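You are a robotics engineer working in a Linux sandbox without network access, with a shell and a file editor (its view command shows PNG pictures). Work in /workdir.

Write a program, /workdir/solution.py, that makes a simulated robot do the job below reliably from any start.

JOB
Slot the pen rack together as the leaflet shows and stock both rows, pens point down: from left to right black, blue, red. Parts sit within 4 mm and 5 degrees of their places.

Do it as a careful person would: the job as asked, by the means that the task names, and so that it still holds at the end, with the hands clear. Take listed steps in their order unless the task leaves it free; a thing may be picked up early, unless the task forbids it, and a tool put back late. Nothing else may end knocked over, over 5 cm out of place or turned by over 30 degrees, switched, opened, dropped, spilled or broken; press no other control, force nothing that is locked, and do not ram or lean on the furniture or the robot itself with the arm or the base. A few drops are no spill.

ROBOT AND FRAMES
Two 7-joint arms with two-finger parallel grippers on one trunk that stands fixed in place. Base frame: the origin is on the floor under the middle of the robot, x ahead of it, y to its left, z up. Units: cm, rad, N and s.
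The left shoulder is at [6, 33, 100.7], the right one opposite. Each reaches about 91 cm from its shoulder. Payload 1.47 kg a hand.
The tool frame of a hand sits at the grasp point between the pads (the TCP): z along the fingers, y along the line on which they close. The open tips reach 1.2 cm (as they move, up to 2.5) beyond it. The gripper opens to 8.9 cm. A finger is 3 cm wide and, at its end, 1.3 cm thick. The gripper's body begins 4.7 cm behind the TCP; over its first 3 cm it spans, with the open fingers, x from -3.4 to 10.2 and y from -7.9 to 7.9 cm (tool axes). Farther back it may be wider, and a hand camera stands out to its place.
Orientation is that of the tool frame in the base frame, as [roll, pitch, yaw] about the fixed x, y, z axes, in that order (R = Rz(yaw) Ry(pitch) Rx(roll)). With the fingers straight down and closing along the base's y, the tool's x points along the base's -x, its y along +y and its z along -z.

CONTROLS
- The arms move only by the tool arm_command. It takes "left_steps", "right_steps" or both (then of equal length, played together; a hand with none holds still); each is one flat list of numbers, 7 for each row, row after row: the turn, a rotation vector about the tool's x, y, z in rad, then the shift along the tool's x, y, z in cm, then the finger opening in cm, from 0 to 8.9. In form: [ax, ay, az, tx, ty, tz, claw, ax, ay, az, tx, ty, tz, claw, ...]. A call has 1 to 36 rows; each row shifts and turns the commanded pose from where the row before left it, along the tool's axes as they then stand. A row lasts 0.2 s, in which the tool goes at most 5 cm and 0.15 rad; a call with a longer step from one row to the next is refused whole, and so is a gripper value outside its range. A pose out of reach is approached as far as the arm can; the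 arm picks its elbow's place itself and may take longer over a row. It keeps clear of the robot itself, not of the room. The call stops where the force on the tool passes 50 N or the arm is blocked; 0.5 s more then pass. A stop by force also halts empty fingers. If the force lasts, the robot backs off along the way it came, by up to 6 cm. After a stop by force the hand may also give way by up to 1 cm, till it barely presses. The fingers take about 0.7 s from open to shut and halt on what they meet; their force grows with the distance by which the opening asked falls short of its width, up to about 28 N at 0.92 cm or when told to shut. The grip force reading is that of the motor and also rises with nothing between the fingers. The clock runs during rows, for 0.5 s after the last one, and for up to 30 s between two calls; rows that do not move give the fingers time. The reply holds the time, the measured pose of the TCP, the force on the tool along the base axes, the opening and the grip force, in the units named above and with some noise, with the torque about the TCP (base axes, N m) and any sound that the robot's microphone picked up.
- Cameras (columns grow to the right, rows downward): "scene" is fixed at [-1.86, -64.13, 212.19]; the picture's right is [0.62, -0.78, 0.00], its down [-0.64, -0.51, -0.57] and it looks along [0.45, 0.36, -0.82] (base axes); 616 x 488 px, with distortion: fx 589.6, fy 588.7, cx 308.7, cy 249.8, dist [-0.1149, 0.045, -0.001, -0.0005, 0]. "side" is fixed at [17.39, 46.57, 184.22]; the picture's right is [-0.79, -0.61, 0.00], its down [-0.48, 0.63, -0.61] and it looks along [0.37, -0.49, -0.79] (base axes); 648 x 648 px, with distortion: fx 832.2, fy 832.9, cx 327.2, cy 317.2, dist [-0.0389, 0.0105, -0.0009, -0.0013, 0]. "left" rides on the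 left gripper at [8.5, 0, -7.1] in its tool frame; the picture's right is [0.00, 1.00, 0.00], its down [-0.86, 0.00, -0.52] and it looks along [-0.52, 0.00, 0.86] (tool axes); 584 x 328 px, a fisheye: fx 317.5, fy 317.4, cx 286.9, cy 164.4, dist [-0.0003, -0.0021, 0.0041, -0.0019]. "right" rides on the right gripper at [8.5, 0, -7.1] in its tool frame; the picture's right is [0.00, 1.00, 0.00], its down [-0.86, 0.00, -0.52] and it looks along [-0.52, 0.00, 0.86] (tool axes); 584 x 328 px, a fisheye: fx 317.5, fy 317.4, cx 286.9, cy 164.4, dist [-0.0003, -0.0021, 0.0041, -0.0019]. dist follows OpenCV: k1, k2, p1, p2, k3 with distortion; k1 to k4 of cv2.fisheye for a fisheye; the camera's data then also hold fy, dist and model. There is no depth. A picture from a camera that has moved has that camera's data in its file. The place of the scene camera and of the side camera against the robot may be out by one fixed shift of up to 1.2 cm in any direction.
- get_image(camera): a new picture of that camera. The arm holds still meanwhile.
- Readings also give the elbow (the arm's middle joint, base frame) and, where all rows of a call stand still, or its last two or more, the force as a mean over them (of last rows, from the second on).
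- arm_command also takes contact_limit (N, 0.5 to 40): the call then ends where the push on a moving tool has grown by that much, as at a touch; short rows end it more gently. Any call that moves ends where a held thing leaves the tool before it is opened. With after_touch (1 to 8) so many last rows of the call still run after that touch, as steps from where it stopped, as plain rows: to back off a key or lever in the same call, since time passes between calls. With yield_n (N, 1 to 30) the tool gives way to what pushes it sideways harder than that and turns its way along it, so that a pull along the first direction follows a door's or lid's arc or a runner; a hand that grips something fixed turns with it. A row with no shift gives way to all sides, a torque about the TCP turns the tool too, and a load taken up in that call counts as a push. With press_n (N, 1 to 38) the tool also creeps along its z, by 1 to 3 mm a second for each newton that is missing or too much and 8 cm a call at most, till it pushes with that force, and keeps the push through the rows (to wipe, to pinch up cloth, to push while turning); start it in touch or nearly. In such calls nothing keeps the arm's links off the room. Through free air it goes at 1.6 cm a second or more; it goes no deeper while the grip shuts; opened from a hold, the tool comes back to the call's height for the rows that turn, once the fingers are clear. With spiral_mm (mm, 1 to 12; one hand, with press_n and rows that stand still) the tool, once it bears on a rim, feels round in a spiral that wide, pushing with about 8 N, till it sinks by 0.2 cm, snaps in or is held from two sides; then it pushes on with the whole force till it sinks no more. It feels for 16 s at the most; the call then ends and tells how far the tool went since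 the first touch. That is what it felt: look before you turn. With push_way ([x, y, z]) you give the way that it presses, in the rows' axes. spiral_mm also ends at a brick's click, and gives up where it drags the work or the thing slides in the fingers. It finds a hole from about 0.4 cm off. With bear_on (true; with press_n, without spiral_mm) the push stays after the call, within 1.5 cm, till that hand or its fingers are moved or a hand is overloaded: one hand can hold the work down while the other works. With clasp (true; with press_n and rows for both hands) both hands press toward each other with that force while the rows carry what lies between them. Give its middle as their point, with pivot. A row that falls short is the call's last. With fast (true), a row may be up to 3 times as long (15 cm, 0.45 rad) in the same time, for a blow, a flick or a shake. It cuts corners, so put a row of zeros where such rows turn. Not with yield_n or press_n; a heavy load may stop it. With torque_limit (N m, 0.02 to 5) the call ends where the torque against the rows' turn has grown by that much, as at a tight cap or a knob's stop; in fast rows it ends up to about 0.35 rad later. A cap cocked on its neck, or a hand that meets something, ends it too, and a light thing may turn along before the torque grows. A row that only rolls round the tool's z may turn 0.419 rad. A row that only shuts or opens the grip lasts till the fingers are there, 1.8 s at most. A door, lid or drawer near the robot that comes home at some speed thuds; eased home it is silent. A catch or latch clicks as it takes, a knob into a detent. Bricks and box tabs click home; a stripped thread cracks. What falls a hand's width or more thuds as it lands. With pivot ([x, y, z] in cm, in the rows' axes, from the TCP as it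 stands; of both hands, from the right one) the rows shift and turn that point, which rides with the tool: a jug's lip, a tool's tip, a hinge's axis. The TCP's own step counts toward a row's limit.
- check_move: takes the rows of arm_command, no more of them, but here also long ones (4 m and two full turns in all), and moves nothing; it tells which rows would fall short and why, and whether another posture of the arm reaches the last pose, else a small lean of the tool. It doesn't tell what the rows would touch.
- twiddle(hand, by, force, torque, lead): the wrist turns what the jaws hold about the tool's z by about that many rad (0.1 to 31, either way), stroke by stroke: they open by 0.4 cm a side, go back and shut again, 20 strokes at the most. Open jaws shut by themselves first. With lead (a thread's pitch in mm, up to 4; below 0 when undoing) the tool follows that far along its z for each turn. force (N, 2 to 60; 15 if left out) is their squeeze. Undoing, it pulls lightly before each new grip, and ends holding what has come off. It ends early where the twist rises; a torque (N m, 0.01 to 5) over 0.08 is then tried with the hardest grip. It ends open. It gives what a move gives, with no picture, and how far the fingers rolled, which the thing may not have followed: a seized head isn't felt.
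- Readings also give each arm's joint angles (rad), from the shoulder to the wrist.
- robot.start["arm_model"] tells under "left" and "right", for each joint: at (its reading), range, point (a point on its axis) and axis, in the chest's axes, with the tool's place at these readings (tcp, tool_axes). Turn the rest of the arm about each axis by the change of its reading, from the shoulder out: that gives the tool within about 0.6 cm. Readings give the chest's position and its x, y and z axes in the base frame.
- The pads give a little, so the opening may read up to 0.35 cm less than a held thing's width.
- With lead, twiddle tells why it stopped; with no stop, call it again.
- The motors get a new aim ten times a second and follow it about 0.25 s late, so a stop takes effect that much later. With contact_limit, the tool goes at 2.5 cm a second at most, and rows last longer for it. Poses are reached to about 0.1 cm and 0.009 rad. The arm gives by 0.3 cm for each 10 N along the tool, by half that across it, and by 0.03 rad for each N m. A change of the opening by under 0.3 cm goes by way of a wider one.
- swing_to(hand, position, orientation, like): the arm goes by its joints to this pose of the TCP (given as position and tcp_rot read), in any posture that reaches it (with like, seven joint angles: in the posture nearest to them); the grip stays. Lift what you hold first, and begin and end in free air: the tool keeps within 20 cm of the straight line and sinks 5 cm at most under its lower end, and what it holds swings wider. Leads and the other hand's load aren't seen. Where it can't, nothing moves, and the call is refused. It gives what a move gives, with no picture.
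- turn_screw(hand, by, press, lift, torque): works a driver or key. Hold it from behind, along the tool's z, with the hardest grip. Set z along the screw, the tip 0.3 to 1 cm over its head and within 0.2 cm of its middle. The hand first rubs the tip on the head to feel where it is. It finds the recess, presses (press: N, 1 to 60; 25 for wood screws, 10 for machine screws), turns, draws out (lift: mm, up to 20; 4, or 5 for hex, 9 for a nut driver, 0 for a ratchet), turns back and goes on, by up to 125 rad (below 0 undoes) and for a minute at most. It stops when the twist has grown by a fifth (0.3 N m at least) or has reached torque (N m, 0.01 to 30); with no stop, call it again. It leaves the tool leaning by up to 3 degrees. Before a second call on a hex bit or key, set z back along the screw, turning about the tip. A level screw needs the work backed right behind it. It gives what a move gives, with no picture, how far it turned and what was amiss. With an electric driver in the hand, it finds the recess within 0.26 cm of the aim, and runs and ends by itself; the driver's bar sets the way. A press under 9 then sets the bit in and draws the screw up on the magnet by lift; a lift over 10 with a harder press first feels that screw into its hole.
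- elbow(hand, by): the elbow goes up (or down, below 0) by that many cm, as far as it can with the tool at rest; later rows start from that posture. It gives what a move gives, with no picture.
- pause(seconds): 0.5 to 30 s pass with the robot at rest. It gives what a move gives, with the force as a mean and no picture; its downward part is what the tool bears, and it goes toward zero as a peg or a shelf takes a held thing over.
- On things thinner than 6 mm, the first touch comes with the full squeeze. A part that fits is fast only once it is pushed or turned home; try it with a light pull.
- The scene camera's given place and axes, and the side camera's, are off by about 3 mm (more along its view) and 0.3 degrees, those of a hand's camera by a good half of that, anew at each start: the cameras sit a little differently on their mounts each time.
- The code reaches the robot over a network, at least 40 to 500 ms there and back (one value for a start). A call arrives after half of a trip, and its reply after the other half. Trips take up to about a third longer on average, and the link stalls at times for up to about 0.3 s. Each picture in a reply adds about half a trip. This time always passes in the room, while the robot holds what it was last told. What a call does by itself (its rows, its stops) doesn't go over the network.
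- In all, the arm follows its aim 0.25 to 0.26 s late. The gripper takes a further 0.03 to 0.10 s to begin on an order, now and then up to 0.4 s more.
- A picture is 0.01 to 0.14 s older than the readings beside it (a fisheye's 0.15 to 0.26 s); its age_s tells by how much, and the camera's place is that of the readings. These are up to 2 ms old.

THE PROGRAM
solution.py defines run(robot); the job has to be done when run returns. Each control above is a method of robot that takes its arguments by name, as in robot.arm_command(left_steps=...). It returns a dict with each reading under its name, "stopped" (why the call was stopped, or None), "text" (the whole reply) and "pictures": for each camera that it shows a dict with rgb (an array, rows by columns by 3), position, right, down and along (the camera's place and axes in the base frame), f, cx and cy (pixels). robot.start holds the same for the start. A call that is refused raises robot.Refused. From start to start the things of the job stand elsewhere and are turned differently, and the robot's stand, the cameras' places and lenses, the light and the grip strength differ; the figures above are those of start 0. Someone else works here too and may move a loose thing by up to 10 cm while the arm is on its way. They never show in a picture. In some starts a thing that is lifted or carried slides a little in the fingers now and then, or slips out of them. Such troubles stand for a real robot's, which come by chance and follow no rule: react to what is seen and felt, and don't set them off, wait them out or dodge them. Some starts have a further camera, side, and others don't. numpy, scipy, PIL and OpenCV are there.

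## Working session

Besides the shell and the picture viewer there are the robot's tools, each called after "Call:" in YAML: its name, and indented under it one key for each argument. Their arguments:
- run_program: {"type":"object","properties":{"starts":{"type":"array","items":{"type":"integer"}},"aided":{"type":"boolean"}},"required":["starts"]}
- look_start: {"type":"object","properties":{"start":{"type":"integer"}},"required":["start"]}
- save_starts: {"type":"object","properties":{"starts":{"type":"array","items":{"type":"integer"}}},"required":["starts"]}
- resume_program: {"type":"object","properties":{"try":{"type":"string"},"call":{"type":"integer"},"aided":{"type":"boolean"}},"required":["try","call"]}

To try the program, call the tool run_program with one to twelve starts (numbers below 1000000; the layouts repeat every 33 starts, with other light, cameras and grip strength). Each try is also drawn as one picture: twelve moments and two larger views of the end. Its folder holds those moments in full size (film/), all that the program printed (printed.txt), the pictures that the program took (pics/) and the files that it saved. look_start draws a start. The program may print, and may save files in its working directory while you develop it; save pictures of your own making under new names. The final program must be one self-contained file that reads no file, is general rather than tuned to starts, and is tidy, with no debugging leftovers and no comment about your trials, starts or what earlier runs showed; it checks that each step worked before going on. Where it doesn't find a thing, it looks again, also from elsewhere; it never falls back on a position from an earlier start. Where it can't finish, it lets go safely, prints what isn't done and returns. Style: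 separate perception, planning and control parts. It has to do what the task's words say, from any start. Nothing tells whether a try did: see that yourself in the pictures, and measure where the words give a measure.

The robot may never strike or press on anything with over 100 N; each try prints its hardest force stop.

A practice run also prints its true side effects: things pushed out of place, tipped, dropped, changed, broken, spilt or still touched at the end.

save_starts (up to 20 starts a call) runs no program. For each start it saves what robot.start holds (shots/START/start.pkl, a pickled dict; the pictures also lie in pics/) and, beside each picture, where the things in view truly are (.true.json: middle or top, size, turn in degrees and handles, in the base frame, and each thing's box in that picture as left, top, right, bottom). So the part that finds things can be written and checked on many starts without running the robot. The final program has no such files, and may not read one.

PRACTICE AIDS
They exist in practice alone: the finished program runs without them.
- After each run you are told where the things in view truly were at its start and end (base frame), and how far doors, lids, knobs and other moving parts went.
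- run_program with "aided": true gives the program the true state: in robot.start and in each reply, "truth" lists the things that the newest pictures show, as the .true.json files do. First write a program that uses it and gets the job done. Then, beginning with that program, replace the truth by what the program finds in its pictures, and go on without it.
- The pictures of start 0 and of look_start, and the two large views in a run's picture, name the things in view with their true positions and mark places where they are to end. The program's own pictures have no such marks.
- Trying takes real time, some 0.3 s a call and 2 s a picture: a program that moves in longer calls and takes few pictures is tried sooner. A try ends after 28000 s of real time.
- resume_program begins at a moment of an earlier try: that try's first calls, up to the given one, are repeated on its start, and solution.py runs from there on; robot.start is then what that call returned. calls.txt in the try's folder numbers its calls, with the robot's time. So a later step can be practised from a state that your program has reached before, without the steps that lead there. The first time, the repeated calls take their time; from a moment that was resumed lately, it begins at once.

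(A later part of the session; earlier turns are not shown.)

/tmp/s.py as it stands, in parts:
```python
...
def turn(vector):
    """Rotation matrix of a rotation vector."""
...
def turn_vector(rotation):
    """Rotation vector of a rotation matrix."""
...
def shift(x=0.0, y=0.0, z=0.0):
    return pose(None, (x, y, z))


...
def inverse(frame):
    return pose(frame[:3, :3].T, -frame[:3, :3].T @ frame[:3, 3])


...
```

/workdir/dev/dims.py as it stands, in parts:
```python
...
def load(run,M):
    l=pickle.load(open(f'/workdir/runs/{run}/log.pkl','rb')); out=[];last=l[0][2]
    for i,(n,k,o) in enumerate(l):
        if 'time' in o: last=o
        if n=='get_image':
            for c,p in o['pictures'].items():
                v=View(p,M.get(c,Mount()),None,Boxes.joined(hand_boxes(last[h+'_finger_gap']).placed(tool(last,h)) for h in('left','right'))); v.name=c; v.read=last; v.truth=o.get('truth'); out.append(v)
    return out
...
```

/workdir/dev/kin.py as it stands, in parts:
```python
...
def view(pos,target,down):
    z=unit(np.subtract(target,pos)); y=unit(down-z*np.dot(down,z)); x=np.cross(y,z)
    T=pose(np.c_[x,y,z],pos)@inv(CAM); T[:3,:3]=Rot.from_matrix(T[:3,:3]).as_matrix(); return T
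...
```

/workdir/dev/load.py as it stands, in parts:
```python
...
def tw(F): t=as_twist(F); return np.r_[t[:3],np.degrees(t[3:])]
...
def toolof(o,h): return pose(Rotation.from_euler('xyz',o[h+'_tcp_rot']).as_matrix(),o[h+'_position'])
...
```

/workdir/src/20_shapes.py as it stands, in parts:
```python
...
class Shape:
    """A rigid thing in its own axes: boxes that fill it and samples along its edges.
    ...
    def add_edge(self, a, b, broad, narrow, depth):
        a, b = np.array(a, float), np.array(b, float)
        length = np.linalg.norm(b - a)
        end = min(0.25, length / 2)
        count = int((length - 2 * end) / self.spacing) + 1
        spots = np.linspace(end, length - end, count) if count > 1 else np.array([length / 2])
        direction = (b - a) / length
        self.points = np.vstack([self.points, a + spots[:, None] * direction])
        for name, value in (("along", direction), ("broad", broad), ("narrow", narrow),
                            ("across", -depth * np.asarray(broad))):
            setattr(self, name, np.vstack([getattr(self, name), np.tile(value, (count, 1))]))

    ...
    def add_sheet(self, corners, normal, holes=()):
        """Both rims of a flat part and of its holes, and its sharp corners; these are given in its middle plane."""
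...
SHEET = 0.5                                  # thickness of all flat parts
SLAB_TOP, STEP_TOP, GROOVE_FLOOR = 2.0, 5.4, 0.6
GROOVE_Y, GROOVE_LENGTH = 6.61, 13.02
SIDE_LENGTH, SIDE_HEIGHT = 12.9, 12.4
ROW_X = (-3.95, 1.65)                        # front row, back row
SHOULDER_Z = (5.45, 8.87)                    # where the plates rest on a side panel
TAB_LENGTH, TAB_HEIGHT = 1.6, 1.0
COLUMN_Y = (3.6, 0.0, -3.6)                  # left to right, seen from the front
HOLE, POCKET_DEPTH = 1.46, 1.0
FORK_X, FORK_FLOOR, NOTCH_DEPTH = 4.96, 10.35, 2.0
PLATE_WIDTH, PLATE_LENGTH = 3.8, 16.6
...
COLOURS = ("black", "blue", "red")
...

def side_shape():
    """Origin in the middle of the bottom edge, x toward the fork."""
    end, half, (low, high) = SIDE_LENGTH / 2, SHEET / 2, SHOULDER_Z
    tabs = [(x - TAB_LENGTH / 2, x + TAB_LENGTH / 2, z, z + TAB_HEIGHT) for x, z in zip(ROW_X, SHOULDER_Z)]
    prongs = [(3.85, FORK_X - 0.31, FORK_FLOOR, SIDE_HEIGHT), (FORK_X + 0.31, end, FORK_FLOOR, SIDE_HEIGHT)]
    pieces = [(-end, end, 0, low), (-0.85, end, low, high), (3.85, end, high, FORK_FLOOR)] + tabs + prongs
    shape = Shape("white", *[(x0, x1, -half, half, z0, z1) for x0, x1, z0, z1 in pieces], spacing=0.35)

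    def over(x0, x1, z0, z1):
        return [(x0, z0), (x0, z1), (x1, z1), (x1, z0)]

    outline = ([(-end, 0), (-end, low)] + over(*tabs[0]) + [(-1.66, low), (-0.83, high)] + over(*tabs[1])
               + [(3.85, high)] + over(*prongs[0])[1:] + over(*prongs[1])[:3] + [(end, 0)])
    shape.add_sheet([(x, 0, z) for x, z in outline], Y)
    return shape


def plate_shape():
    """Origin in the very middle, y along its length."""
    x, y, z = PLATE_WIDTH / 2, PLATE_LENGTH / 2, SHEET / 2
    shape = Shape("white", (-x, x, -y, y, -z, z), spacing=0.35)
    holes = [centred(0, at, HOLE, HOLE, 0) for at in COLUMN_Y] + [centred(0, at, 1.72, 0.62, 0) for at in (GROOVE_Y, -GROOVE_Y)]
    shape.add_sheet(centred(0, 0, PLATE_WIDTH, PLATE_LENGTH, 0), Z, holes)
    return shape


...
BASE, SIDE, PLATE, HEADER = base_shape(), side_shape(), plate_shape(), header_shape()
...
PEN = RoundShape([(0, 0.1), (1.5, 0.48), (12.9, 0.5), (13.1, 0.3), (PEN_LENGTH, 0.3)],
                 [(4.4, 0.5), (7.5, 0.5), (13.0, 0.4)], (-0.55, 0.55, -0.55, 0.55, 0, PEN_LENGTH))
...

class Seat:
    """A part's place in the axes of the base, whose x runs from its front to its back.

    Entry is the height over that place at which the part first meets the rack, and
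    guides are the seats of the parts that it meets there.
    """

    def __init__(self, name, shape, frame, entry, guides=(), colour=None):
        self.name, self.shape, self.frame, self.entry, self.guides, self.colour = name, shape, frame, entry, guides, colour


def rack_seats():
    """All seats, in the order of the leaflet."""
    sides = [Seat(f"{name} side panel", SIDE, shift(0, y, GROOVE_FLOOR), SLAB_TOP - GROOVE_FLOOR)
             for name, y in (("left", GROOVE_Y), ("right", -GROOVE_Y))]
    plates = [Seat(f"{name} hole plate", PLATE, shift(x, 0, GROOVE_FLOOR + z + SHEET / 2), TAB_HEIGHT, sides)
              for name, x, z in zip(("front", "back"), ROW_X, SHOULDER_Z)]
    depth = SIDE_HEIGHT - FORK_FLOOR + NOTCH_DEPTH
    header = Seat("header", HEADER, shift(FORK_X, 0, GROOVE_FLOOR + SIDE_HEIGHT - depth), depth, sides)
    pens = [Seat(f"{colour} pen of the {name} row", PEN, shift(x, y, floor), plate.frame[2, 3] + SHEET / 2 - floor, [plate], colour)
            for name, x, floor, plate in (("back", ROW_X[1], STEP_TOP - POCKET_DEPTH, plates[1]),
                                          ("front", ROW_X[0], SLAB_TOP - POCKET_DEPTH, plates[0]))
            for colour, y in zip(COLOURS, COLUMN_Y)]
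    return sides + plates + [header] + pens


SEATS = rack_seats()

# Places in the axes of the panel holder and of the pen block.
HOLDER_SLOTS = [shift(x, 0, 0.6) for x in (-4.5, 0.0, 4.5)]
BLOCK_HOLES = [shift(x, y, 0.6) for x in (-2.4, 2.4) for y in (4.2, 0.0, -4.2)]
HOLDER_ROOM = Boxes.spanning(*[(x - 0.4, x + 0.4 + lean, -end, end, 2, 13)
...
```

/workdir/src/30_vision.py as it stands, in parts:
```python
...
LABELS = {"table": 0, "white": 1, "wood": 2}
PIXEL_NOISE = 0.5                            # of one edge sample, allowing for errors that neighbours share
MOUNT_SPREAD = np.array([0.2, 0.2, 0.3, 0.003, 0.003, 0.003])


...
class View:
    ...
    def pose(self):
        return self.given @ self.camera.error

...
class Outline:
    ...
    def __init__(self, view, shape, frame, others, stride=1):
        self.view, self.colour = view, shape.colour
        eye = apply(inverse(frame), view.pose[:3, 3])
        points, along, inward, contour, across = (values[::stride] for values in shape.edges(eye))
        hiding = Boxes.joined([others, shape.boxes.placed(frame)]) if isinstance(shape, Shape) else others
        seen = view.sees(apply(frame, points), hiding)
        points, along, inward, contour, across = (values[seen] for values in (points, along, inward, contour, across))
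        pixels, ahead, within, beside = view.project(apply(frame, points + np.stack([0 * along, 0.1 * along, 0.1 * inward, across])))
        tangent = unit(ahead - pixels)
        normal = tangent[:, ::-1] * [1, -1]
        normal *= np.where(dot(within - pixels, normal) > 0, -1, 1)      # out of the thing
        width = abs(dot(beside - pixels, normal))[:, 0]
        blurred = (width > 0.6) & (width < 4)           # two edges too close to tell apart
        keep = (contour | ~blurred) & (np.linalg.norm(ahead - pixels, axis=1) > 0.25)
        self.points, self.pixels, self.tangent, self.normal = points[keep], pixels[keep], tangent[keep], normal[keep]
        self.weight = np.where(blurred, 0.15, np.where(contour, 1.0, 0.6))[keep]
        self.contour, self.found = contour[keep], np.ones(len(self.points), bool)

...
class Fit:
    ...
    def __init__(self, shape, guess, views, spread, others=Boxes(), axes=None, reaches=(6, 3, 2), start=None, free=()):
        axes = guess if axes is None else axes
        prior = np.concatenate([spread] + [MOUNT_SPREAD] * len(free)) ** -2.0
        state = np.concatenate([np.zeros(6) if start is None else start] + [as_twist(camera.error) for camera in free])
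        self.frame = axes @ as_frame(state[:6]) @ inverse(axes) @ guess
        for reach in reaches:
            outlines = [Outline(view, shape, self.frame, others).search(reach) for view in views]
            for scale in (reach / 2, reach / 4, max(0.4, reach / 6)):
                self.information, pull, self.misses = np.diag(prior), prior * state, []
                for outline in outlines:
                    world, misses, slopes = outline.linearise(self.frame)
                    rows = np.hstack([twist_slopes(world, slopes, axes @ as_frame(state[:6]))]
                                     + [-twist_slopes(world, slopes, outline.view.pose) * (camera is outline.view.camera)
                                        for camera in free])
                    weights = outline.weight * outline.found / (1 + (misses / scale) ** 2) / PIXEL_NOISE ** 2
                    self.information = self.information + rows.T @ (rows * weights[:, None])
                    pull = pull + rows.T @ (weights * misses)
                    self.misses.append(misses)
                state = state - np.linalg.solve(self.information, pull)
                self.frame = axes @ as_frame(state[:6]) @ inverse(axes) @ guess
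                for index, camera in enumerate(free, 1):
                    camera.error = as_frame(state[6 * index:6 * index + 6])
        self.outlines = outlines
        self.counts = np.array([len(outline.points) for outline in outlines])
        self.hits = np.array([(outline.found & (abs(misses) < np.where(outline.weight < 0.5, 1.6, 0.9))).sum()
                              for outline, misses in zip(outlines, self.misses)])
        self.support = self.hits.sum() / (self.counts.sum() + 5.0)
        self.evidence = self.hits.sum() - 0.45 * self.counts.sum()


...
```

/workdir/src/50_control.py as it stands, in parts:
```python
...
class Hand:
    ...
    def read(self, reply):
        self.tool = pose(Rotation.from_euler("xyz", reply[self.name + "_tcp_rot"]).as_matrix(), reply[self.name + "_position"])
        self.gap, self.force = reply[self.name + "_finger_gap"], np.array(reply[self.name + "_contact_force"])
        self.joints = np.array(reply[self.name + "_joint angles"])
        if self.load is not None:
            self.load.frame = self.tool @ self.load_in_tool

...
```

```bash
cd /workdir && cp -r src /tmp/src_bak_1 && python3 - <<'E'
import re
def sub(path, old, new, count=1):
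    s=open(path).read(); assert s.count(old)>=1, (path, old[:60]); open(path,'w').write(s.replace(old,new) if count==0 else s.replace(old,new,count))
p='src/20_shapes.py'
sub(p,"SHOULDER_Z = (5.45, 8.87)                    #","SHOULDER_Z = (5.38, 8.8)                     #")
sub(p,"FORK_X, FORK_FLOOR, NOTCH_DEPTH = 4.96, 10.35, 2.0","FORK_X, FORK_FLOOR, NOTCH_DEPTH = 5.04, 10.24, 2.0")
s=open(p).read()
a=s.index('def side_shape'); b=s.index('def plate_shape')
s=s[:a]+'''def side_shape():
    """Origin in the middle of the bottom edge, x toward the fork."""
    end, half, (low, high), top = SIDE_LENGTH / 2, SHEET / 2, SHOULDER_Z, SIDE_HEIGHT
    riser, near, far = 3.93, FORK_X - 0.3, FORK_X + 0.3
    tabs = [(x - TAB_LENGTH / 2, x + TAB_LENGTH / 2, z, z + TAB_HEIGHT) for x, z in zip(ROW_X, SHOULDER_Z)]
    pieces = [(-end, end, 0, low), (-0.85, end, low, high), (riser, end, high, FORK_FLOOR),
              (riser, near, FORK_FLOOR, top), (far, end, FORK_FLOOR, top)] + tabs
    shape = Shape("white", *[(x0, x1, -half, half, z0, z1) for x0, x1, z0, z1 in pieces], spacing=0.35)

    def over(x0, x1, z0, z1):
        return [(x0, z0), (x0, z1 - 0.2), (x0 + 0.2, z1), (x1 - 0.2, z1), (x1, z1 - 0.2), (x1, z0)]

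    fork = [(near - 0.13, top), (near, top - 0.13), (near, FORK_FLOOR), (far, FORK_FLOOR), (far, top - 0.13), (far + 0.13, top)]
    outline = ([(-end, 0), (-end, low)] + over(*tabs[0]) + [(-1.66, low), (-0.83, high)] + over(*tabs[1])
               + [(riser, high), (riser, top)] + fork + [(end, top), (end, 0)])
    shape.add_sheet([(x, 0, z) for x, z in outline], Y)
    return shape


'''+s[b:]
a=s.index('class Seat'); b=s.index('SEATS = rack_seats()')
s=s[:a]+'''class Seat:
    """A part's place in the axes of the base, whose x runs from its front to its back.

    Ends are the points of the part that must find their openings, and guides the seats of the parts that have
    these openings (None for the base). Over its place, the part reaches them at the height entry,
    and is clear of the rack at the height clear.
    """

    def __init__(self, name, shape, frame, ends, guides, entry, clear=None, colour=None):
        self.name, self.shape, self.frame, self.ends, self.guides = name, shape, frame, np.array(ends, float), guides
        self.entry, self.clear, self.colour = entry, clear or entry, colour


def rack_seats():
    """All seats, in the order of the leaflet."""
    corners, slots = np.outer((1, -1), SIDE_LENGTH / 2 * X), np.outer((1, -1), GROOVE_Y * Y)
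    sides = [Seat(f"{name} side panel", SIDE, shift(0, y, GROOVE_FLOOR), corners, [None, None], SLAB_TOP - GROOVE_FLOOR)
             for name, y in (("left", GROOVE_Y), ("right", -GROOVE_Y))]
    plates = [Seat(f"{name} hole plate", PLATE, shift(x, 0, GROOVE_FLOOR + z + SHEET / 2), slots - SHEET / 2 * Z, sides, TAB_HEIGHT)
              for name, x, z in zip(("front", "back"), ROW_X, SHOULDER_Z)]
    header = Seat("header", HEADER, shift(FORK_X, 0, GROOVE_FLOOR + FORK_FLOOR - NOTCH_DEPTH), slots, sides,
                  NOTCH_DEPTH, NOTCH_DEPTH + SIDE_HEIGHT - FORK_FLOOR)
    pens = [Seat(f"{colour} pen of the {name} row", PEN, shift(x, y, floor), [(0, 0, 0)], [plate],
                 plate.frame[2, 3] + SHEET / 2 - floor, colour=colour)
            for name, x, floor, plate in (("back", ROW_X[1], STEP_TOP - POCKET_DEPTH, plates[1]),
                                          ("front", ROW_X[0], SLAB_TOP - POCKET_DEPTH, plates[0]))
            for colour, y in zip(COLOURS, COLUMN_Y)]
    return sides + plates + [header] + pens


'''+s[b:]
s=s.replace('''        end = min(0.25, length / 2)
''','''        if length < 0.3:
            return
        end = min(0.25, length / 2)
''')
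open(p,'w').write(s)

p='src/30_vision.py'
sub(p,'''PIXEL_NOISE = 0.5                            # of one edge sample, allowing for errors that neighbours share
''','''PIXEL_NOISE = 0.5                            # of one edge sample, allowing for errors that neighbours share
SHAPE_NOISE = 0.02                           # how far a real edge may lie from that of its shape
''')
sub(p,'''        self.weight = np.where(blurred, 0.15, np.where(contour, 1.0, 0.6))[keep]
''','''        zoom = view.camera.focal[0] / np.linalg.norm(eye - points, axis=1)
        self.weight = (np.where(blurred, 0.15, np.where(contour, 1.0, 0.6)) / (PIXEL_NOISE ** 2 + (SHAPE_NOISE * zoom) ** 2))[keep]
        self.leeway = np.maximum(np.where(blurred, 1.6, 0.9), 2.5 * SHAPE_NOISE * zoom)[keep]
''')
sub(p,"weights = outline.weight * outline.found / (1 + (misses / scale) ** 2) / PIXEL_NOISE ** 2","weights = outline.weight * outline.found / (1 + (misses / scale) ** 2)")
sub(p,'''        self.hits = np.array([(outline.found & (abs(misses) < np.where(outline.weight < 0.5, 1.6, 0.9))).sum()
                              for outline, misses in zip(outlines, self.misses)])
''','''        self.hits = np.array([(outline.found & (abs(misses) < outline.leeway)).sum() for outline, misses in zip(outlines, self.misses)])
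''')
E
python3 - <<'E'
import pickle
l=pickle.load(open('/workdir/runs/013_start2/log.pkl','rb'))
print(l[0][2].keys())
import json
print(json.dumps(l[0][2]['arm_model'])[:2500])
for r in ('014_start1','015_start1','016_start1','012_start2','011_start1','004_start1','005_start1','006_start1'):
    l=pickle.load(open(f'/workdir/runs/{r}/log.pkl','rb'))
    for n,k,o in l:
        if n in('check_move','elbow'): print(r,n,{a:(b if not isinstance(b,list) else len(b)) for a,b in k.items()},{a:b for a,b in o.items() if a!='pictures'} if n=='check_move' else o.get('stopped'))
E
cat dev/kin.py; tail -12 runs/013_start2/notes.txt | cut -c1-300
```

```text
dict_keys(['stopped', 'text', 'time', 'left_position', 'left_tcp_rot', 'left_contact_force', 'left_moment', 'left_finger_gap', 'left_finger_force', 'left_joint angles', 'left_elbow', 'right_position', 'right_tcp_rot', 'right_contact_force', 'right_moment', 'right_finger_gap', 'right_finger_force', 'right_joint angles', 'right_elbow', 'chest position', 'chest axes', 'truth', 'pictures', 'arm_model'])
{"left": {"at": [1.36799, -0.366, -1.01613, 2.09841, -0.3255, 1.25821, -2.65499], "range": [[-3.05433, 3.05433], [-2.02458, 2.05949], [-3.05433, 3.05433], [-0.05236, 3.15905], [-3.05433, 3.05433], [-1.65806, 3.10669], [-3.05433, 3.05433]], "point": [[6.0, 33.0, 0.0], [6.0, 33.0, 0.0], [3.89, 43.27, 27.36], [8.78, 41.64, 28.35], [40.75, 27.54, 24.81], [40.75, 27.54, 24.81], [47.47, 23.99, 15.11]], "axis": [[0.0, 0.0, -1.0], [0.9795, 0.2015, 0.0], [0.0721, -0.3505, -0.9338], [0.356, 0.8836, -0.3042], [-0.8413, 0.4448, 0.3073], [0.4674, 0.884, 0.0001], [-0.0003, 0.0, 1.0]], "slides": [false, false, false, false, false, false, false], "tcp": [47.47, 23.99, 0.13], "tool_axes": [[-1.0, -0.0002, -0.0003], [-0.0002, 1.0, 0.0], [0.0003, 0.0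, -1.0]]}, "right": {"at": [-0.68766, -0.2597, -0.05515, 2.16665, -0.01501, 1.2343, 2.40541], "range": [[-3.05433, 3.05433], [-2.02458, 2.05949], [-3.05433, 3.05433], [-0.05236, 3.15905], [-3.05433, 3.05433], [-1.65806, 3.10669], [-3.05433, 3.05433]], "point": [[6.0, -33.0, 0.0], [6.0, -33.0, 0.0], [0.19, -28.22, 28.32], [3.92, -31.66, 29.66], [29.7, -55.17, 25.67], [29.7, -55.17, 25.67], [35.33, -60.27, 15.97]], "axis": [[0.0, 0.0, 1.0], [0.6348, 0.7727, 0.0], [-0.1984, 0.163, 0.9665], [0.6749, 0.7377, 0.0141], [0.6996, -0.6337, -0.3302], [0.6714, 0.7411, 0.0], [0.0, 0.0, -1.0]], "slides": [false, false, false, false, false, false, false], "tcp": [35.33, -60.27, 0.99], "tool_axes": [[-1.0, -0.0001, 0.0], [-0.0001, 1.0, 0.0], [0.0, 0.0, -1.0]]}}
016_start1 elbow {'hand': 'left', 'by': 10} None
016_start1 elbow {'hand': 'right', 'by': 10} None
016_start1 check_move {'left_steps': 7} {'stopped': None, 'text': 'every row is in reach', 'every row is in reach': '', 'truth': [{'name': 'side panel', 'centre': [61.0, 8.6, 80.8], 'size': [0.5, 12.9, 12.4], 'yaw': -90.0, 'tilt': 0, 'foot_top_z': [74.6, 87.0]}, {'name': 'hole plate', 'centre': [72.9, -3.1, 75.4], 'size': [16.6, 3.8, 0.5], 'yaw': -94.0, 'tilt': 0, 'foot_top_z': [75.2, 75.7]}, {'name': 'side panel', 'centre': [61.6, 26.6, 80.8], 'size': [0.5, 12.9, 12.4], 'yaw': -180.0, 'tilt': 0, 'foot_top_z': [74.6, 87.0]}, {'name': 'hole plate', 'centre': [79.1, -3.5, 75.4], 'size': [16.6, 3.8, 0.5], 'yaw': -94.0, 'tilt': 0, 'foot_top_z': [75.2, 75.7]}, {'name': 'header panel', 'centre': [66.5, 26.6, 80.8], 'size': [17.6, 0.5, 12.5], 'yaw': -90.0, 'tilt': 3, 'foot_top_z': [74.6, 87.1]}, {'name': 'click pen', 'centre': [57.8, -13.7, 81.7], 'size': [1.3, 1.1, 14.2], 'yaw': -115.0, 'tilt': 0, 'foot_top_z': [74.6, 88.8]}, {'name': 'click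 pen', 'centre': [56.2, -17.5, 81.7], 'size': [1.3, 1.1, 14.2], 'yaw': -45.0, 'tilt': 0, 'foot_top_z': [74.6, 88.8]}, {'name': 'click pen', 'centre': [54.5, -21.1, 81.7], 'size': [1.3, 1.1, 14.2], 'yaw': 25.0, 'tilt': 0, 'foot_top_z': [74.6, 88.8]}, {'name': 'click pen', 'centre': [62.2, -15.5, 81.7], 'size': [1.3, 1.1, 14.2], 'yaw': 95.0, 'tilt': 0, 'foot_top_z': [74.6, 88.8]}, {'name': 'click pen', 'centre': [60.3, -19.4, 81.7], 'size': [1.3, 1.1, 14.2], 'yaw': 165.0, 'tilt': 0, 'foot_top_z': [74.6, 88.8]}, {'name': 'click pen', 'centre': [58.6, -23.3, 81.7], 'size': [1.3, 1.1, 14.2], 'yaw': -125.0, 'tilt': 0, 'foot_top_z': [74.6, 88.8]}, {'name': 'pen rack base', 'centre': [61.0, 2.0, 76.7], 'size': [17.0, 15.1, 5.4], 'yaw': -90.0, 'tilt': 0, 'foot_top_z': [74.0, 79.4]}, {'name': 'panel holder', 'centre': [61.6, 26.6, 75.0], 'size': [20.0, 12.5, 2.0], 'yaw': -90.0, 'tilt': 0, 'foot_top_z': [74.0, 76.0]}, {'name': 'pen block', 'centre': [58.3, -18.4, 76.5], 'size': [12.5, 9.0, 5.0], 'yaw': -115.0, 'tilt': 0, 'foot_top_z': [74.0, 79.0]}, {'name': 'plate rest', 'centre': [76.0, -3.3, 74.6], 'size': [11.4, 11.0, 1.2], 'yaw': -94.0, 'tilt': 0, 'foot_top_z': [74.0, 75.2]}, {'name': 'leaflet', 'centre': [95.8, -6.4, 87.3], 'size': [42.0, 19.3, 26.5], 'yaw': -86.0, 'tilt': 0, 'foot_top_z': [74.0, 100.5]}]}
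005_start1 check_move {'right_steps': 7} {'stopped': None, 'text': 'right hand would fall short: row 1 (row 1: joint 1 at its end (1 is at the shoulder); short by 1.6 cm and 0.087 rad; no clear posture reaches the last pose from here; it does with the tool turned by [0.0, -0.262, 0.0] rad about the base axes)', 'right hand would fall short': 'row 1 (row 1: joint 1 at its end (1 is at the shoulder); short by 1.6 cm and 0.087 rad; no clear posture reaches the last pose from here; it does with the tool turned by [0.0, -0.262, 0.0] rad about the base axes)', 'truth': [{'name': 'side panel', 'centre': [57.1, 26.6, 80.8], 'size': [0.5, 12.9, 12.4], 'yaw': 0.0, 'tilt': 0, 'foot_top_z': [74.6, 87.0]}, {'name': 'hole plate', 'centre': [72.9, -3.1, 75.4], 'size': [16.6, 3.8, 0.5], 'yaw': -94.0, 'tilt': 0, 'foot_top_z': [75.2, 75.7]}, {'name': 'side panel', 'centre': [61.6, 26.6, 80.8], 'size': [0.5, 12.9, 12.4], 'yaw': -180.0, 'tilt': 0, 'foot_top_z': [74.6, 87.0]}, {'name': 'hole plate', 'centre': [79.1, -3.5, 75.4], 'size': [16.6, 3.8, 0.5], 'yaw': -94.0, 'tilt': 0, 'foot_top_z': [75.2, 75.7]}, {'name': 'header panel', 'centre': [66.5, 26.6, 80.8], 'size': [17.6, 0.5, 12.5], 'yaw': -90.0, 'tilt': 3, 'foot_top_z': [74.6, 87.1]}, {'name': 'click pen', 'centre': [57.8, -13.7, 81.7], 'size': [1.3, 1.1, 14.2], 'yaw': -115.0, 'tilt': 0, 'foot_top_z': [74.6, 88.8]}, {'name': 'click pen', 'centre': [56.2, -17.5, 81.7], 'size': [1.3, 1.1, 14.2], 'yaw': -45.0, 'tilt': 0, 'foot_top_z': [74.6, 88.8]}, {'name': 'click pen', 'centre': [54.5, -21.1, 81.7], 'size': [1.3, 1.1, 14.2], 'yaw': 25.0, 'tilt': 0, 'foot_top_z': [74.6, 88.8]}, {'name': 'click pen', 'centre': [62.2, -15.5, 81.7], 'size': [1.3, 1.1, 14.2], 'yaw': 95.0, 'tilt': 0, 'foot_top_z': [74.6, 88.8]}, {'name': 'click pen', 'centre':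 [60.3, -19.4, 81.7], 'size': [1.3, 1.1, 14.2], 'yaw': 165.0, 'tilt': 0, 'foot_top_z': [74.6, 88.8]}, {'name': 'click pen', 'centre': [58.6, -23.3, 81.7], 'size': [1.3, 1.1, 14.2], 'yaw': -125.0, 'tilt': 0, 'foot_top_z': [74.6, 88.8]}, {'name': 'pen rack base', 'centre': [61.0, 2.0, 76.7], 'size': [17.0, 15.1, 5.4], 'yaw': -90.0, 'tilt': 0, 'foot_top_z': [74.0, 79.4]}, {'name': 'pen block', 'centre': [58.3, -18.4, 76.5], 'size': [12.5, 9.0, 5.0], 'yaw': -115.0, 'tilt': 0, 'foot_top_z': [74.0, 79.0]}, {'name': 'panel holder', 'centre': [61.6, 26.6, 75.0], 'size': [20.0, 12.5, 2.0], 'yaw': -90.0, 'tilt': 0, 'foot_top_z': [74.0, 76.0]}, {'name': 'plate rest', 'centre': [76.0, -3.3, 74.6], 'size': [11.4, 11.0, 1.2], 'yaw': -94.0, 'tilt': 0, 'foot_top_z': [74.0, 75.2]}]}
005_start1 check_move {'right_steps': 7} {'stopped': None, 'text': 'right hand would fall short: row 1 (row 1: joint 1 at its end (1 is at the shoulder); short by 3.7 cm and 0.157 rad; no clear posture reaches the last pose from here; it does with the tool turned by [0.367, -0.367, 0.0] rad about the base axes)', 'right hand would fall short': 'row 1 (row 1: joint 1 at its end (1 is at the shoulder); short by 3.7 cm and 0.157 rad; no clear posture reaches the last pose from here; it does with the tool turned by [0.367, -0.367, 0.0] rad about the base axes)', 'truth': [{'name': 'side panel', 'centre': [57.1, 26.6, 80.8], 'size': [0.5, 12.9, 12.4], 'yaw': 0.0, 'tilt': 0, 'foot_top_z': [74.6, 87.0]}, {'name': 'hole plate', 'centre': [72.9, -3.1, 75.4], 'size': [16.6, 3.8, 0.5], 'yaw': -94.0, 'tilt': 0, 'foot_top_z': [75.2, 75.7]}, {'name': 'side panel', 'centre': [61.6, 26.6, 80.8], 'size': [0.5, 12.9, 12.4], 'yaw': -180.0, 'tilt': 0, 'foot_top_z': [74.6, 87.0]}, {'name': 'hole plate', 'centre': [79.1, -3.5, 75.4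], 'size': [16.6, 3.8, 0.5], 'yaw': -94.0, 'tilt': 0, 'foot_top_z': [75.2, 75.7]}, {'name': 'header panel', 'centre': [66.5, 26.6, 80.8], 'size': [17.6, 0.5, 12.5], 'yaw': -90.0, 'tilt': 3, 'foot_top_z': [74.6, 87.1]}, {'name': 'click pen', 'centre': [57.8, -13.7, 81.7], 'size': [1.3, 1.1, 14.2], 'yaw': -115.0, 'tilt': 0, 'foot_top_z': [74.6, 88.8]}, {'name': 'click pen', 'centre': [56.2, -17.5, 81.7], 'size': [1.3, 1.1, 14.2], 'yaw': -45.0, 'tilt': 0, 'foot_top_z': [74.6, 88.8]}, {'name': 'click pen', 'centre': [54.5, -21.1, 81.7], 'size': [1.3, 1.1, 14.2], 'yaw': 25.0, 'tilt': 0, 'foot_top_z': [74.6, 88.8]}, {'name': 'click pen', 'centre': [62.2, -15.5, 81.7], 'size': [1.3, 1.1, 14.2], 'yaw': 95.0, 'tilt': 0, 'foot_top_z': [74.6, 88.8]}, {'name': 'click pen', 'centre': [60.3, -19.4, 81.7], 'size': [1.3, 1.1, 14.2], 'yaw': 165.0, 'tilt': 0, 'foot_top_z': [74.6, 88.8]}, {'name': 'click pen', 'centre': [58.6, -23.3, 81.7], 'size': [1.3, 1.1, 14.2], 'yaw': -125.0, 'tilt': 0, 'foot_top_z': [74.6, 88.8]}, {'name': 'pen rack base', 'centre': [61.0, 2.0, 76.7], 'size': [17.0, 15.1, 5.4], 'yaw': -90.0, 'tilt': 0, 'foot_top_z': [74.0, 79.4]}, {'name': 'pen block', 'centre': [58.3, -18.4, 76.5], 'size': [12.5, 9.0, 5.0], 'yaw': -115.0, 'tilt': 0, 'foot_top_z': [74.0, 79.0]}, {'name': 'panel holder', 'centre': [61.6, 26.6, 75.0], 'size': [20.0, 12.5, 2.0], 'yaw': -90.0, 'tilt': 0, 'foot_top_z': [74.0, 76.0]}, {'name': 'plate rest', 'centre': [76.0, -3.3, 74.6], 'size': [11.4, 11.0, 1.2], 'yaw': -94.0, 'tilt': 0, 'foot_top_z': [74.0, 75.2]}]}
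005_start1 check_move {'right_steps': 7} {'stopped': None, 'text': 'right hand would fall short: row 1 (row 1: joint 1 at its end (1 is at the shoulder); short by 5.6 cm and 0.244 rad; no clear posture reaches the last pose from here; it does with the tool turned by [0.0, -0.524, 0.0] rad about the base axes)', 'right hand would fall short': 'row 1 (row 1: joint 1 at its end (1 is at the shoulder); short by 5.6 cm and 0.244 rad; no clear posture reaches the last pose from here; it does with the tool turned by [0.0, -0.524, 0.0] rad about the base axes)', 'truth': [{'name': 'side panel', 'centre': [57.1, 26.6, 80.8], 'size': [0.5, 12.9, 12.4], 'yaw': 0.0, 'tilt': 0, 'foot_top_z': [74.6, 87.0]}, {'name': 'hole plate', 'centre': [72.9, -3.1, 75.4], 'size': [16.6, 3.8, 0.5], 'yaw': -94.0, 'tilt': 0, 'foot_top_z': [75.2, 75.7]}, {'name': 'side panel', 'centre': [61.6, 26.6, 80.8], 'size': [0.5, 12.9, 12.4], 'yaw': -180.0, 'tilt': 0, 'foot_top_z': [74.6, 87.0]}, {'name': 'hole plate', 'centre': [79.1, -3.5, 75.4], 'size': [16.6, 3.8, 0.5], 'yaw': -94.0, 'tilt': 0, 'foot_top_z': [75.2, 75.7]}, {'name': 'header panel', 'centre': [66.5, 26.6, 80.8], 'size': [17.6, 0.5, 12.5], 'yaw': -90.0, 'tilt': 3, 'foot_top_z': [74.6, 87.1]}, {'name': 'click pen', 'centre': [57.8, -13.7, 81.7], 'size': [1.3, 1.1, 14.2], 'yaw': -115.0, 'tilt': 0, 'foot_top_z': [74.6, 88.8]}, {'name': 'click pen', 'centre': [56.2, -17.5, 81.7], 'size': [1.3, 1.1, 14.2], 'yaw': -45.0, 'tilt': 0, 'foot_top_z': [74.6, 88.8]}, {'name': 'click pen', 'centre': [54.5, -21.1, 81.7], 'size': [1.3, 1.1, 14.2], 'yaw': 25.0, 'tilt': 0, 'foot_top_z': [74.6, 88.8]}, {'name': 'click pen', 'centre': [62.2, -15.5, 81.7], 'size': [1.3, 1.1, 14.2], 'yaw': 95.0, 'tilt': 0, 'foot_top_z': [74.6, 88.8]}, {'name': 'click pen', 'centre':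 [60.3, -19.4, 81.7], 'size': [1.3, 1.1, 14.2], 'yaw': 165.0, 'tilt': 0, 'foot_top_z': [74.6, 88.8]}, {'name': 'click pen', 'centre': [58.6, -23.3, 81.7], 'size': [1.3, 1.1, 14.2], 'yaw': -125.0, 'tilt': 0, 'foot_top_z': [74.6, 88.8]}, {'name': 'pen rack base', 'centre': [61.0, 2.0, 76.7], 'size': [17.0, 15.1, 5.4], 'yaw': -90.0, 'tilt': 0, 'foot_top_z': [74.0, 79.4]}, {'name': 'pen block', 'centre': [58.3, -18.4, 76.5], 'size': [12.5, 9.0, 5.0], 'yaw': -115.0, 'tilt': 0, 'foot_top_z': [74.0, 79.0]}, {'name': 'panel holder', 'centre': [61.6, 26.6, 75.0], 'size': [20.0, 12.5, 2.0], 'yaw': -90.0, 'tilt': 0, 'foot_top_z': [74.0, 76.0]}, {'name': 'plate rest', 'centre': [76.0, -3.3, 74.6], 'size': [11.4, 11.0, 1.2], 'yaw': -94.0, 'tilt': 0, 'foot_top_z': [74.0, 75.2]}]}
005_start1 check_move {'right_steps': 7} {'stopped': None, 'text': 'right hand would fall short: row 1 (row 1: joint 1 at its end (1 is at the shoulder); short by 7.7 cm and 0.332 rad; no clear posture reaches the last pose from here)', 'right hand would fall short': 'row 1 (row 1: joint 1 at its end (1 is at the shoulder); short by 7.7 cm and 0.332 rad; no clear posture reaches the last pose from here)', 'truth': [{'name': 'side panel', 'centre': [57.1, 26.6, 80.8], 'size': [0.5, 12.9, 12.4], 'yaw': 0.0, 'tilt': 0, 'foot_top_z': [74.6, 87.0]}, {'name': 'hole plate', 'centre': [72.9, -3.1, 75.4], 'size': [16.6, 3.8, 0.5], 'yaw': -94.0, 'tilt': 0, 'foot_top_z': [75.2, 75.7]}, {'name': 'side panel', 'centre': [61.6, 26.6, 80.8], 'size': [0.5, 12.9, 12.4], 'yaw': -180.0, 'tilt': 0, 'foot_top_z': [74.6, 87.0]}, {'name': 'hole plate', 'centre': [79.1, -3.5, 75.4], 'size': [16.6, 3.8, 0.5], 'yaw': -94.0, 'tilt': 0, 'foot_top_z': [75.2, 75.7]}, {'name': 'header panel', 'centre': [66.5, 26.6, 80.8], 'size': [17.6, 0.5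, 12.5], 'yaw': -90.0, 'tilt': 3, 'foot_top_z': [74.6, 87.1]}, {'name': 'click pen', 'centre': [57.8, -13.7, 81.7], 'size': [1.3, 1.1, 14.2], 'yaw': -115.0, 'tilt': 0, 'foot_top_z': [74.6, 88.8]}, {'name': 'click pen', 'centre': [56.2, -17.5, 81.7], 'size': [1.3, 1.1, 14.2], 'yaw': -45.0, 'tilt': 0, 'foot_top_z': [74.6, 88.8]}, {'name': 'click pen', 'centre': [54.5, -21.1, 81.7], 'size': [1.3, 1.1, 14.2], 'yaw': 25.0, 'tilt': 0, 'foot_top_z': [74.6, 88.8]}, {'name': 'click pen', 'centre': [62.2, -15.5, 81.7], 'size': [1.3, 1.1, 14.2], 'yaw': 95.0, 'tilt': 0, 'foot_top_z': [74.6, 88.8]}, {'name': 'click pen', 'centre': [60.3, -19.4, 81.7], 'size': [1.3, 1.1, 14.2], 'yaw': 165.0, 'tilt': 0, 'foot_top_z': [74.6, 88.8]}, {'name': 'click pen', 'centre': [58.6, -23.3, 81.7], 'size': [1.3, 1.1, 14.2], 'yaw': -125.0, 'tilt': 0, 'foot_top_z': [74.6, 88.8]}, {'name': 'pen rack base', 'centre': [61.0, 2.0, 76.7], 'size': [17.0, 15.1, 5.4], 'yaw': -90.0, 'tilt': 0, 'foot_top_z': [74.0, 79.4]}, {'name': 'pen block', 'centre': [58.3, -18.4, 76.5], 'size': [12.5, 9.0, 5.0], 'yaw': -115.0, 'tilt': 0, 'foot_top_z': [74.0, 79.0]}, {'name': 'panel holder', 'centre': [61.6, 26.6, 75.0], 'size': [20.0, 12.5, 2.0], 'yaw': -90.0, 'tilt': 0, 'foot_top_z': [74.0, 76.0]}, {'name': 'plate rest', 'centre': [76.0, -3.3, 74.6], 'size': [11.4, 11.0, 1.2], 'yaw': -94.0, 'tilt': 0, 'foot_top_z': [74.0, 75.2]}]}
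import numpy as np
from scipy.spatial.transform import Rotation as Rot
def rotv(v): return Rot.from_rotvec(v).as_matrix()
def logr(R): return Rot.from_matrix(R).as_rotvec()
def pose(R,p):
    T=np.eye(4); T[:3,:3]=R; T[:3,3]=p; return T
def inv(T): return pose(T[:3,:3].T,-T[:3,:3].T@T[:3,3])
def unit(v): v=np.asarray(v,float); return v/np.linalg.norm(v)
def rod(a,t):
    K=np.array([[0,-a[2],a[1]],[a[2],0,-a[0]],[-a[1],a[0],0]])
    return np.eye(3)+np.sin(t)*K+(1-np.cos(t))*K@K
class Kin:
    def __init__(s,start,side):
        m=start['arm_model'][side]; c=np.array(start['chest position'])
        s.at=np.array(m['at']); s.rng=np.array(m['range']); s.pt=np.array(m['point'])+c
        s.ax=np.array([unit(a) for a in m['axis']])
        s.T0=pose(Rot.from_matrix(np.array(m['tool_axes']).T).as_matrix(),np.array(m['tcp'])+c)
    def fk(s,q):
        R=np.eye(3);p=np.zeros(3);P=[];A=[]
        for i in range(7):
            P.append(R@s.pt[i]+p);A.append(R@s.ax[i])
            r=rod(s.ax[i],q[i]-s.at[i]); p=p+R@(s.pt[i]-r@s.pt[i]); R=R@r
        return pose(R,p)@s.T0,np.array(P),np.array(A)
    def ik(s,T,q,it=150,pull=0.1):
        q=np.array(q,float)
        for k in range(it):
            C,P,A=s.fk(q)
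            e=np.r_[(T[:3,3]-C[:3,3])/30,logr(T[:3,:3]@C[:3,:3].T)]
            J=np.vstack([np.cross(A,C[:3,3]-P).T/30,A.T])
            Ji=J.T@np.linalg.inv(J@J.T+1e-3*np.eye(6))
            n=np.zeros(7); n[2]=-q[2]*pull*(k<it-30)
            dq=Ji@e+(np.eye(7)-Ji@J)@n
            dq*=min(1,0.3/max(1e-9,abs(dq).max()))
            q+=dq; q[3]=max(q[3],0.45)
            q[[0,2,4,6]]=(q[[0,2,4,6]]+np.pi)%(2*np.pi)-np.pi
            q[[1,3,5]]=np.clip(q[[1,3,5]],s.rng[[1,3,5],0],s.rng[[1,3,5],1])
        return q,np.linalg.norm(e[:3])*30,np.linalg.norm(e[3:])
CAM=pose(np.array([[0,1,0],[-.8561,0,-.5167],[-.5167,0,.8561]]).T,[8.53,0,-7.11])
def view(pos,target,down):
    z=unit(np.subtract(target,pos)); y=unit(down-z*np.dot(down,z)); x=np.cross(y,z)
    T=pose(np.c_[x,y,z],pos)@inv(CAM); T[:3,:3]=Rot.from_matrix(T[:3,:3]).as_matrix(); return T
def tool(p,z,x):
    z=unit(z); x=unit(x-z*np.dot(x,z)); return pose(np.c_[x,np.cross(z,x),z],p)
    views = self.inspect(hand.other, [hand.load, self.scene.base] + guides, lowest=82.0) if helped else []
            ~~~~~~~~~~~~^^^^^^^^^^^^^^^^^^^^^^^^^^^^^^^^^^^^^^^^^^^^^^^^^^^^^^^^^^^^^^^^
  File "solution.py", line 1331, in inspect
    self.travel(hand, tool)
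    ~~~~~~~~~~~^^^^^^^^^^^^
  File "solution.py", line 1288, in travel
    hand.go(*route, step=4.5 if hand.load is None else 2.5)
    ~~~~~~~^^^^^^^^^^^^^^^^^^^^^^^^^^^^^^^^^^^^^^^^^^^^^^^^
  File "solution.py", line 1229, in go
    raise Trouble(f"the {self.name} arm fell short of its goal")
<run_path>.Trouble: the right arm fell short of its goal
[83 191s] cpu 29
```

```bash
cd /workdir && cat > dev/q1.py <<'E'
exec(open('/workdir/dev/load.py').read())
l=pickle.load(open('/workdir/runs/013_start1/log.pkl','rb'))
aim=None
np.set_printoptions(precision=3)
for i,(n,k,o) in enumerate(l):
    if 'time' not in o: continue
    T=toolof(o,'left')
    if n=='arm_command' and 'left_steps' in k and i>=73:
        rows=np.reshape(k['left_steps'],(-1,7))
        if aim is None: aim=prev
        for r in rows: aim=aim@pose(turn(r[:3]),r[3:6])
        e=np.degrees(Rotation.from_matrix(T[:3,:3]).as_euler('xyz')); e[0]=e[0]%360
        d=tw(aim@inverse(aim)); 
        print(i,len(rows),'S' if o['stopped'] else ' ',T[:3,3],e.round(2),'miss',T[:3,3]-aim[:3,3],np.degrees(turn_vector(T[:3,:3]@aim[:3,:3].T)).round(2),np.array(o['left_joint angles']))
        if o['stopped']: aim=T
    prev=T
E
python3 dev/q1.py | head -48 | cut -c1-190
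```

```text
73 26   [62.16 -4.64 86.35] [180.21  -0.52  -0.17] miss [-0.186 -0.011 -0.156] [ 0.26 -0.2  -0.35] [ 0.569  0.833  0.042  1.119 -0.042  1.185  0.609]
78 4   [62.35 -4.52 85.64] [179.97  -0.92  -0.23] miss [-0.175  0.043 -0.202] [ 0.3   0.03 -0.14] [ 0.565  0.833  0.042  1.141 -0.042  1.154  0.606]
79 3   [62.38 -4.63 85.72] [179.97  -0.92  -0.23] miss [-0.202 -0.004 -0.182] [ 0.3   0.03 -0.14] [ 0.567  0.838  0.042  1.131 -0.042  1.159  0.607]
80 3   [62.38 -4.63 85.74] [179.97  -0.92  -0.23] miss [-0.238 -0.018 -0.166] [ 0.3   0.03 -0.14] [ 0.567  0.838  0.042  1.131 -0.042  1.159  0.607]
81 3   [62.43 -4.53 85.7 ] [179.97  -0.92  -0.23] miss [-0.224  0.068 -0.195] [ 0.3   0.03 -0.14] [ 0.565  0.838  0.04   1.133 -0.042  1.159  0.606]
82 3   [62.53 -4.59 85.76] [179.97  -0.92  -0.23] miss [-0.125  0.064 -0.153] [ 0.3   0.03 -0.14] [ 0.565  0.841  0.04   1.122 -0.042  1.164  0.606]
83 18 S [62.42 -4.69 85.21] [180.21  -1.32  -0.29] miss [-0.169 -0.018  1.322] [ 0.54 -0.38 -0.19] [ 0.571  0.841  0.038  1.141 -0.047  1.143  0.611]
84 3   [62.36 -4.61 85.48] [179.79  -0.4   -0.17] miss [-0.084 -0.039 -0.018] [ 0.03  0.44 -0.15] [ 0.562  0.845  0.044  1.126 -0.038  1.164  0.602]
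85 3   [62.49 -4.55 85.52] [179.51  -0.92  -0.17] miss [-0.013  0.001  0.009] [-0.25  0.23 -0.16] [ 0.56   0.838  0.044  1.138 -0.038  1.148  0.602]
86 3   [62.41 -4.52 85.47] [179.51  -0.92  -0.17] miss [-0.052  0.019 -0.026] [-0.25  0.23 -0.16] [ 0.56   0.833  0.044  1.147 -0.038  1.145  0.602]
87 16 S [62.46 -4.56 85.22] [179.51  -1.03  -0.17] miss [-0.011 -0.021  1.499] [-0.25  0.12 -0.16] [ 0.56   0.838  0.044  1.147 -0.038  1.14   0.602]
88 3   [62.35 -4.52 85.56] [179.79  -0.52   0.29] miss [-0.094  0.001  0.045] [0.03 0.32 0.31] [ 0.562  0.84   0.042  1.131 -0.037  1.162  0.611]
89 3   [62.41 -4.43 85.54] [179.79  -0.52   0.29] miss [-0.099  0.09   0.056] [0.03 0.55 0.3 ] [ 0.56   0.84   0.042  1.131 -0.037  1.162  0.609]
90 3   [62.42 -4.57 85.51] [179.62  -0.92   0.29] miss [-0.113  0.012  0.043] [-0.14  0.38  0.3 ] [ 0.562  0.834  0.042  1.143 -0.037  1.147  0.611]
91 3   [62.47 -4.45 85.49] [179.62  -0.92   0.29] miss [-0.07   0.077  0.017] [-0.14  0.38  0.3 ] [ 0.56   0.834  0.042  1.143 -0.037  1.147  0.609]
92 3   [62.47 -4.46 85.5 ] [179.62  -0.92   0.29] miss [-0.043  0.095  0.009] [-0.14  0.38  0.3 ] [ 0.56   0.834  0.042  1.143 -0.037  1.147  0.609]
93 16 S [62.48 -4.55 85.22] [179.68  -1.2    0.11] miss [-0.047  0.055  1.521] [-0.08  0.09  0.13] [ 0.564  0.836  0.04   1.15  -0.04   1.136  0.611]
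94 3   [62.62 -4.6  85.54] [179.91  -0.69   0.11] miss [0.176 0.021 0.029] [0.15 0.15 0.13] [ 0.564  0.852  0.04   1.112 -0.04   1.168  0.609]
95 3   [62.47 -4.61 85.5 ] [179.91  -0.69   0.11] miss [0.131 0.041 0.012] [0.15 0.15 0.13] [ 0.565  0.846  0.042  1.122 -0.04   1.162  0.611]
96 16 S [62.49 -4.62 85.24] [180.02  -1.2    0.11] miss [ 0.152 -0.019  1.54 ] [ 0.26 -0.36  0.14] [ 0.567  0.843  0.038  1.136 -0.044  1.145  0.613]
100 3   [62.5  -4.49 85.36] [179.51   0.57  -0.4 ] miss [-0.065  0.06  -0.04 ] [-0.18  0.31 -0.14] [ 0.552  0.864  0.051  1.093 -0.028  1.19   0.588]
101 3   [62.63 -4.52 85.35] [179.56   0.52  -0.4 ] miss [-0.015  0.054 -0.073] [-0.12  0.25 -0.14] [ 0.553  0.869  0.051  1.084 -0.03   1.194  0.59 ]
102 16 S [62.59 -4.6  85.35] [179.51   0.52  -0.4 ] miss [ 0.005 -0.026  1.735] [-0.18  0.25 -0.14] [ 0.553  0.867  0.051  1.086 -0.03   1.19   0.59 ]
103 3   [62.39 -4.5  85.66] [179.56   0.57  -0.4 ] miss [-0.055  0.05   0.003] [-0.12  0.31 -0.14] [ 0.553  0.857  0.051  1.096 -0.028  1.194  0.59 ]
104 3   [62.54 -4.47 85.64] [179.56   0.57  -0.4 ] miss [ 0.022  0.104 -0.009] [-0.12  0.31 -0.14] [ 0.552  0.862  0.051  1.089 -0.028  1.197  0.588]
105 3   [62.56 -4.59 85.59] [179.56   0.57  -0.4 ] miss [ 0.074  0.029 -0.064] [-0.12  0.31 -0.14] [ 0.553  0.867  0.051  1.079 -0.028  1.201  0.59 ]
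106 3   [62.5  -4.53 85.7 ] [179.56   0.57  -0.4 ] miss [0.059 0.05  0.005] [-0.12  0.31 -0.14] [ 0.553  0.862  0.051  1.087 -0.028  1.199  0.59 ]
107 18 S [62.42 -4.53 85.23] [179.56   0.57  -0.4 ] miss [-0.081  0.05   1.599] [-0.12  0.31 -0.14] [ 0.553  0.862  0.051  1.098 -0.028  1.187  0.59 ]
108 3   [62.48 -4.43 85.63] [180.02   0.4   -0.4 ] miss [-0.064  0.03   0.092] [ 0.33  0.13 -0.15] [ 0.557  0.859  0.047  1.093 -0.033  1.197  0.593]
109 3   [62.53 -4.46 85.55] [179.79   0.     0.11] miss [-0.075  0.024  0.078] [ 0.34 -0.27  0.37] [ 0.557  0.853  0.045  1.107 -0.033  1.18   0.602]
110 3   [62.52 -4.45 85.52] [179.79   0.    -0.4 ] miss [-0.064  0.045  0.051] [ 0.33 -0.27  0.12] [ 0.557  0.853  0.047  1.107 -0.035  1.18   0.593]
111 17 S [62.6  -4.56 85.31] [179.79  -0.11  -0.4 ] miss [0.056 0.033 1.787] [ 0.33 -0.38  0.12] [ 0.559  0.859  0.045  1.103 -0.035  1.176  0.595]
112 3   [62.41 -4.55 85.52] [179.62   0.63  -0.4 ] miss [-0.055  0.09  -0.08 ] [-0.07  0.36 -0.14] [ 0.555  0.86   0.051  1.094 -0.03   1.194  0.592]
113 3   [62.41 -4.55 85.52] [179.62   0.63  -0.4 ] miss [-0.094  0.148 -0.136] [-0.07  0.62 -0.14] [ 0.555  0.86   0.051  1.094 -0.03   1.192  0.592]
114 3   [62.45 -4.69 85.61] [179.39   0.11  -0.4 ] miss [-0.092  0.067 -0.102] [-0.3   0.36 -0.15] [ 0.555  0.853  0.051  1.105 -0.03   1.18   0.593]
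115 3   [62.51 -4.58 85.65] [179.39   0.11  -0.4 ] miss [-0.026  0.111 -0.058] [-0.3   0.36 -0.15] [ 0.555  0.853  0.051  1.105 -0.03   1.18   0.592]
116 3   [62.51 -4.59 85.65] [179.39   0.11  -0.4 ] miss [ 0.022  0.111 -0.025] [-0.3   0.36 -0.15] [ 0.555  0.853  0.051  1.105 -0.03   1.18   0.592]
117 18 S [62.42 -4.65 85.31] [179.39   0.11  -0.4 ] miss [-0.077 -0.035  1.675] [-0.3   0.36 -0.15] [ 0.557  0.853  0.051  1.115 -0.03   1.169  0.593]
121 3   [62.44 -4.57 85.65] [179.79  -0.06   0.11] miss [ 0.001 -0.033  0.05 ] [ 0.11 -0.07  0.2 ] [ 0.56   0.85   0.044  1.108 -0.035  1.18   0.606]
122 18 S [62.51 -4.63 85.29] [179.79  -0.17   0.11] miss [-0.019 -0.053  1.704] [ 0.11 -0.19  0.2 ] [ 0.562  0.855  0.044  1.11  -0.035  1.171  0.606]
123 3   [62.54 -4.6  85.6 ] [179.79  -0.06   0.11] miss [-0.079  0.017  0.015] [ 0.11 -0.07  0.2 ] [ 0.56   0.855  0.044  1.103 -0.035  1.182  0.606]
124 3   [62.61 -4.65 85.6 ] [179.79  -0.17   0.11] miss [-0.056 -0.013  0.024] [ 0.11 -0.19  0.2 ] [ 0.56   0.86   0.044  1.094 -0.035  1.183  0.606]
125 18 S [62.63 -4.49 85.29] [179.68  -0.29  -0.23] miss [0.054 0.107 1.713] [-0.01 -0.3  -0.14] [ 0.559  0.855  0.045  1.114 -0.035  1.168  0.599]
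```

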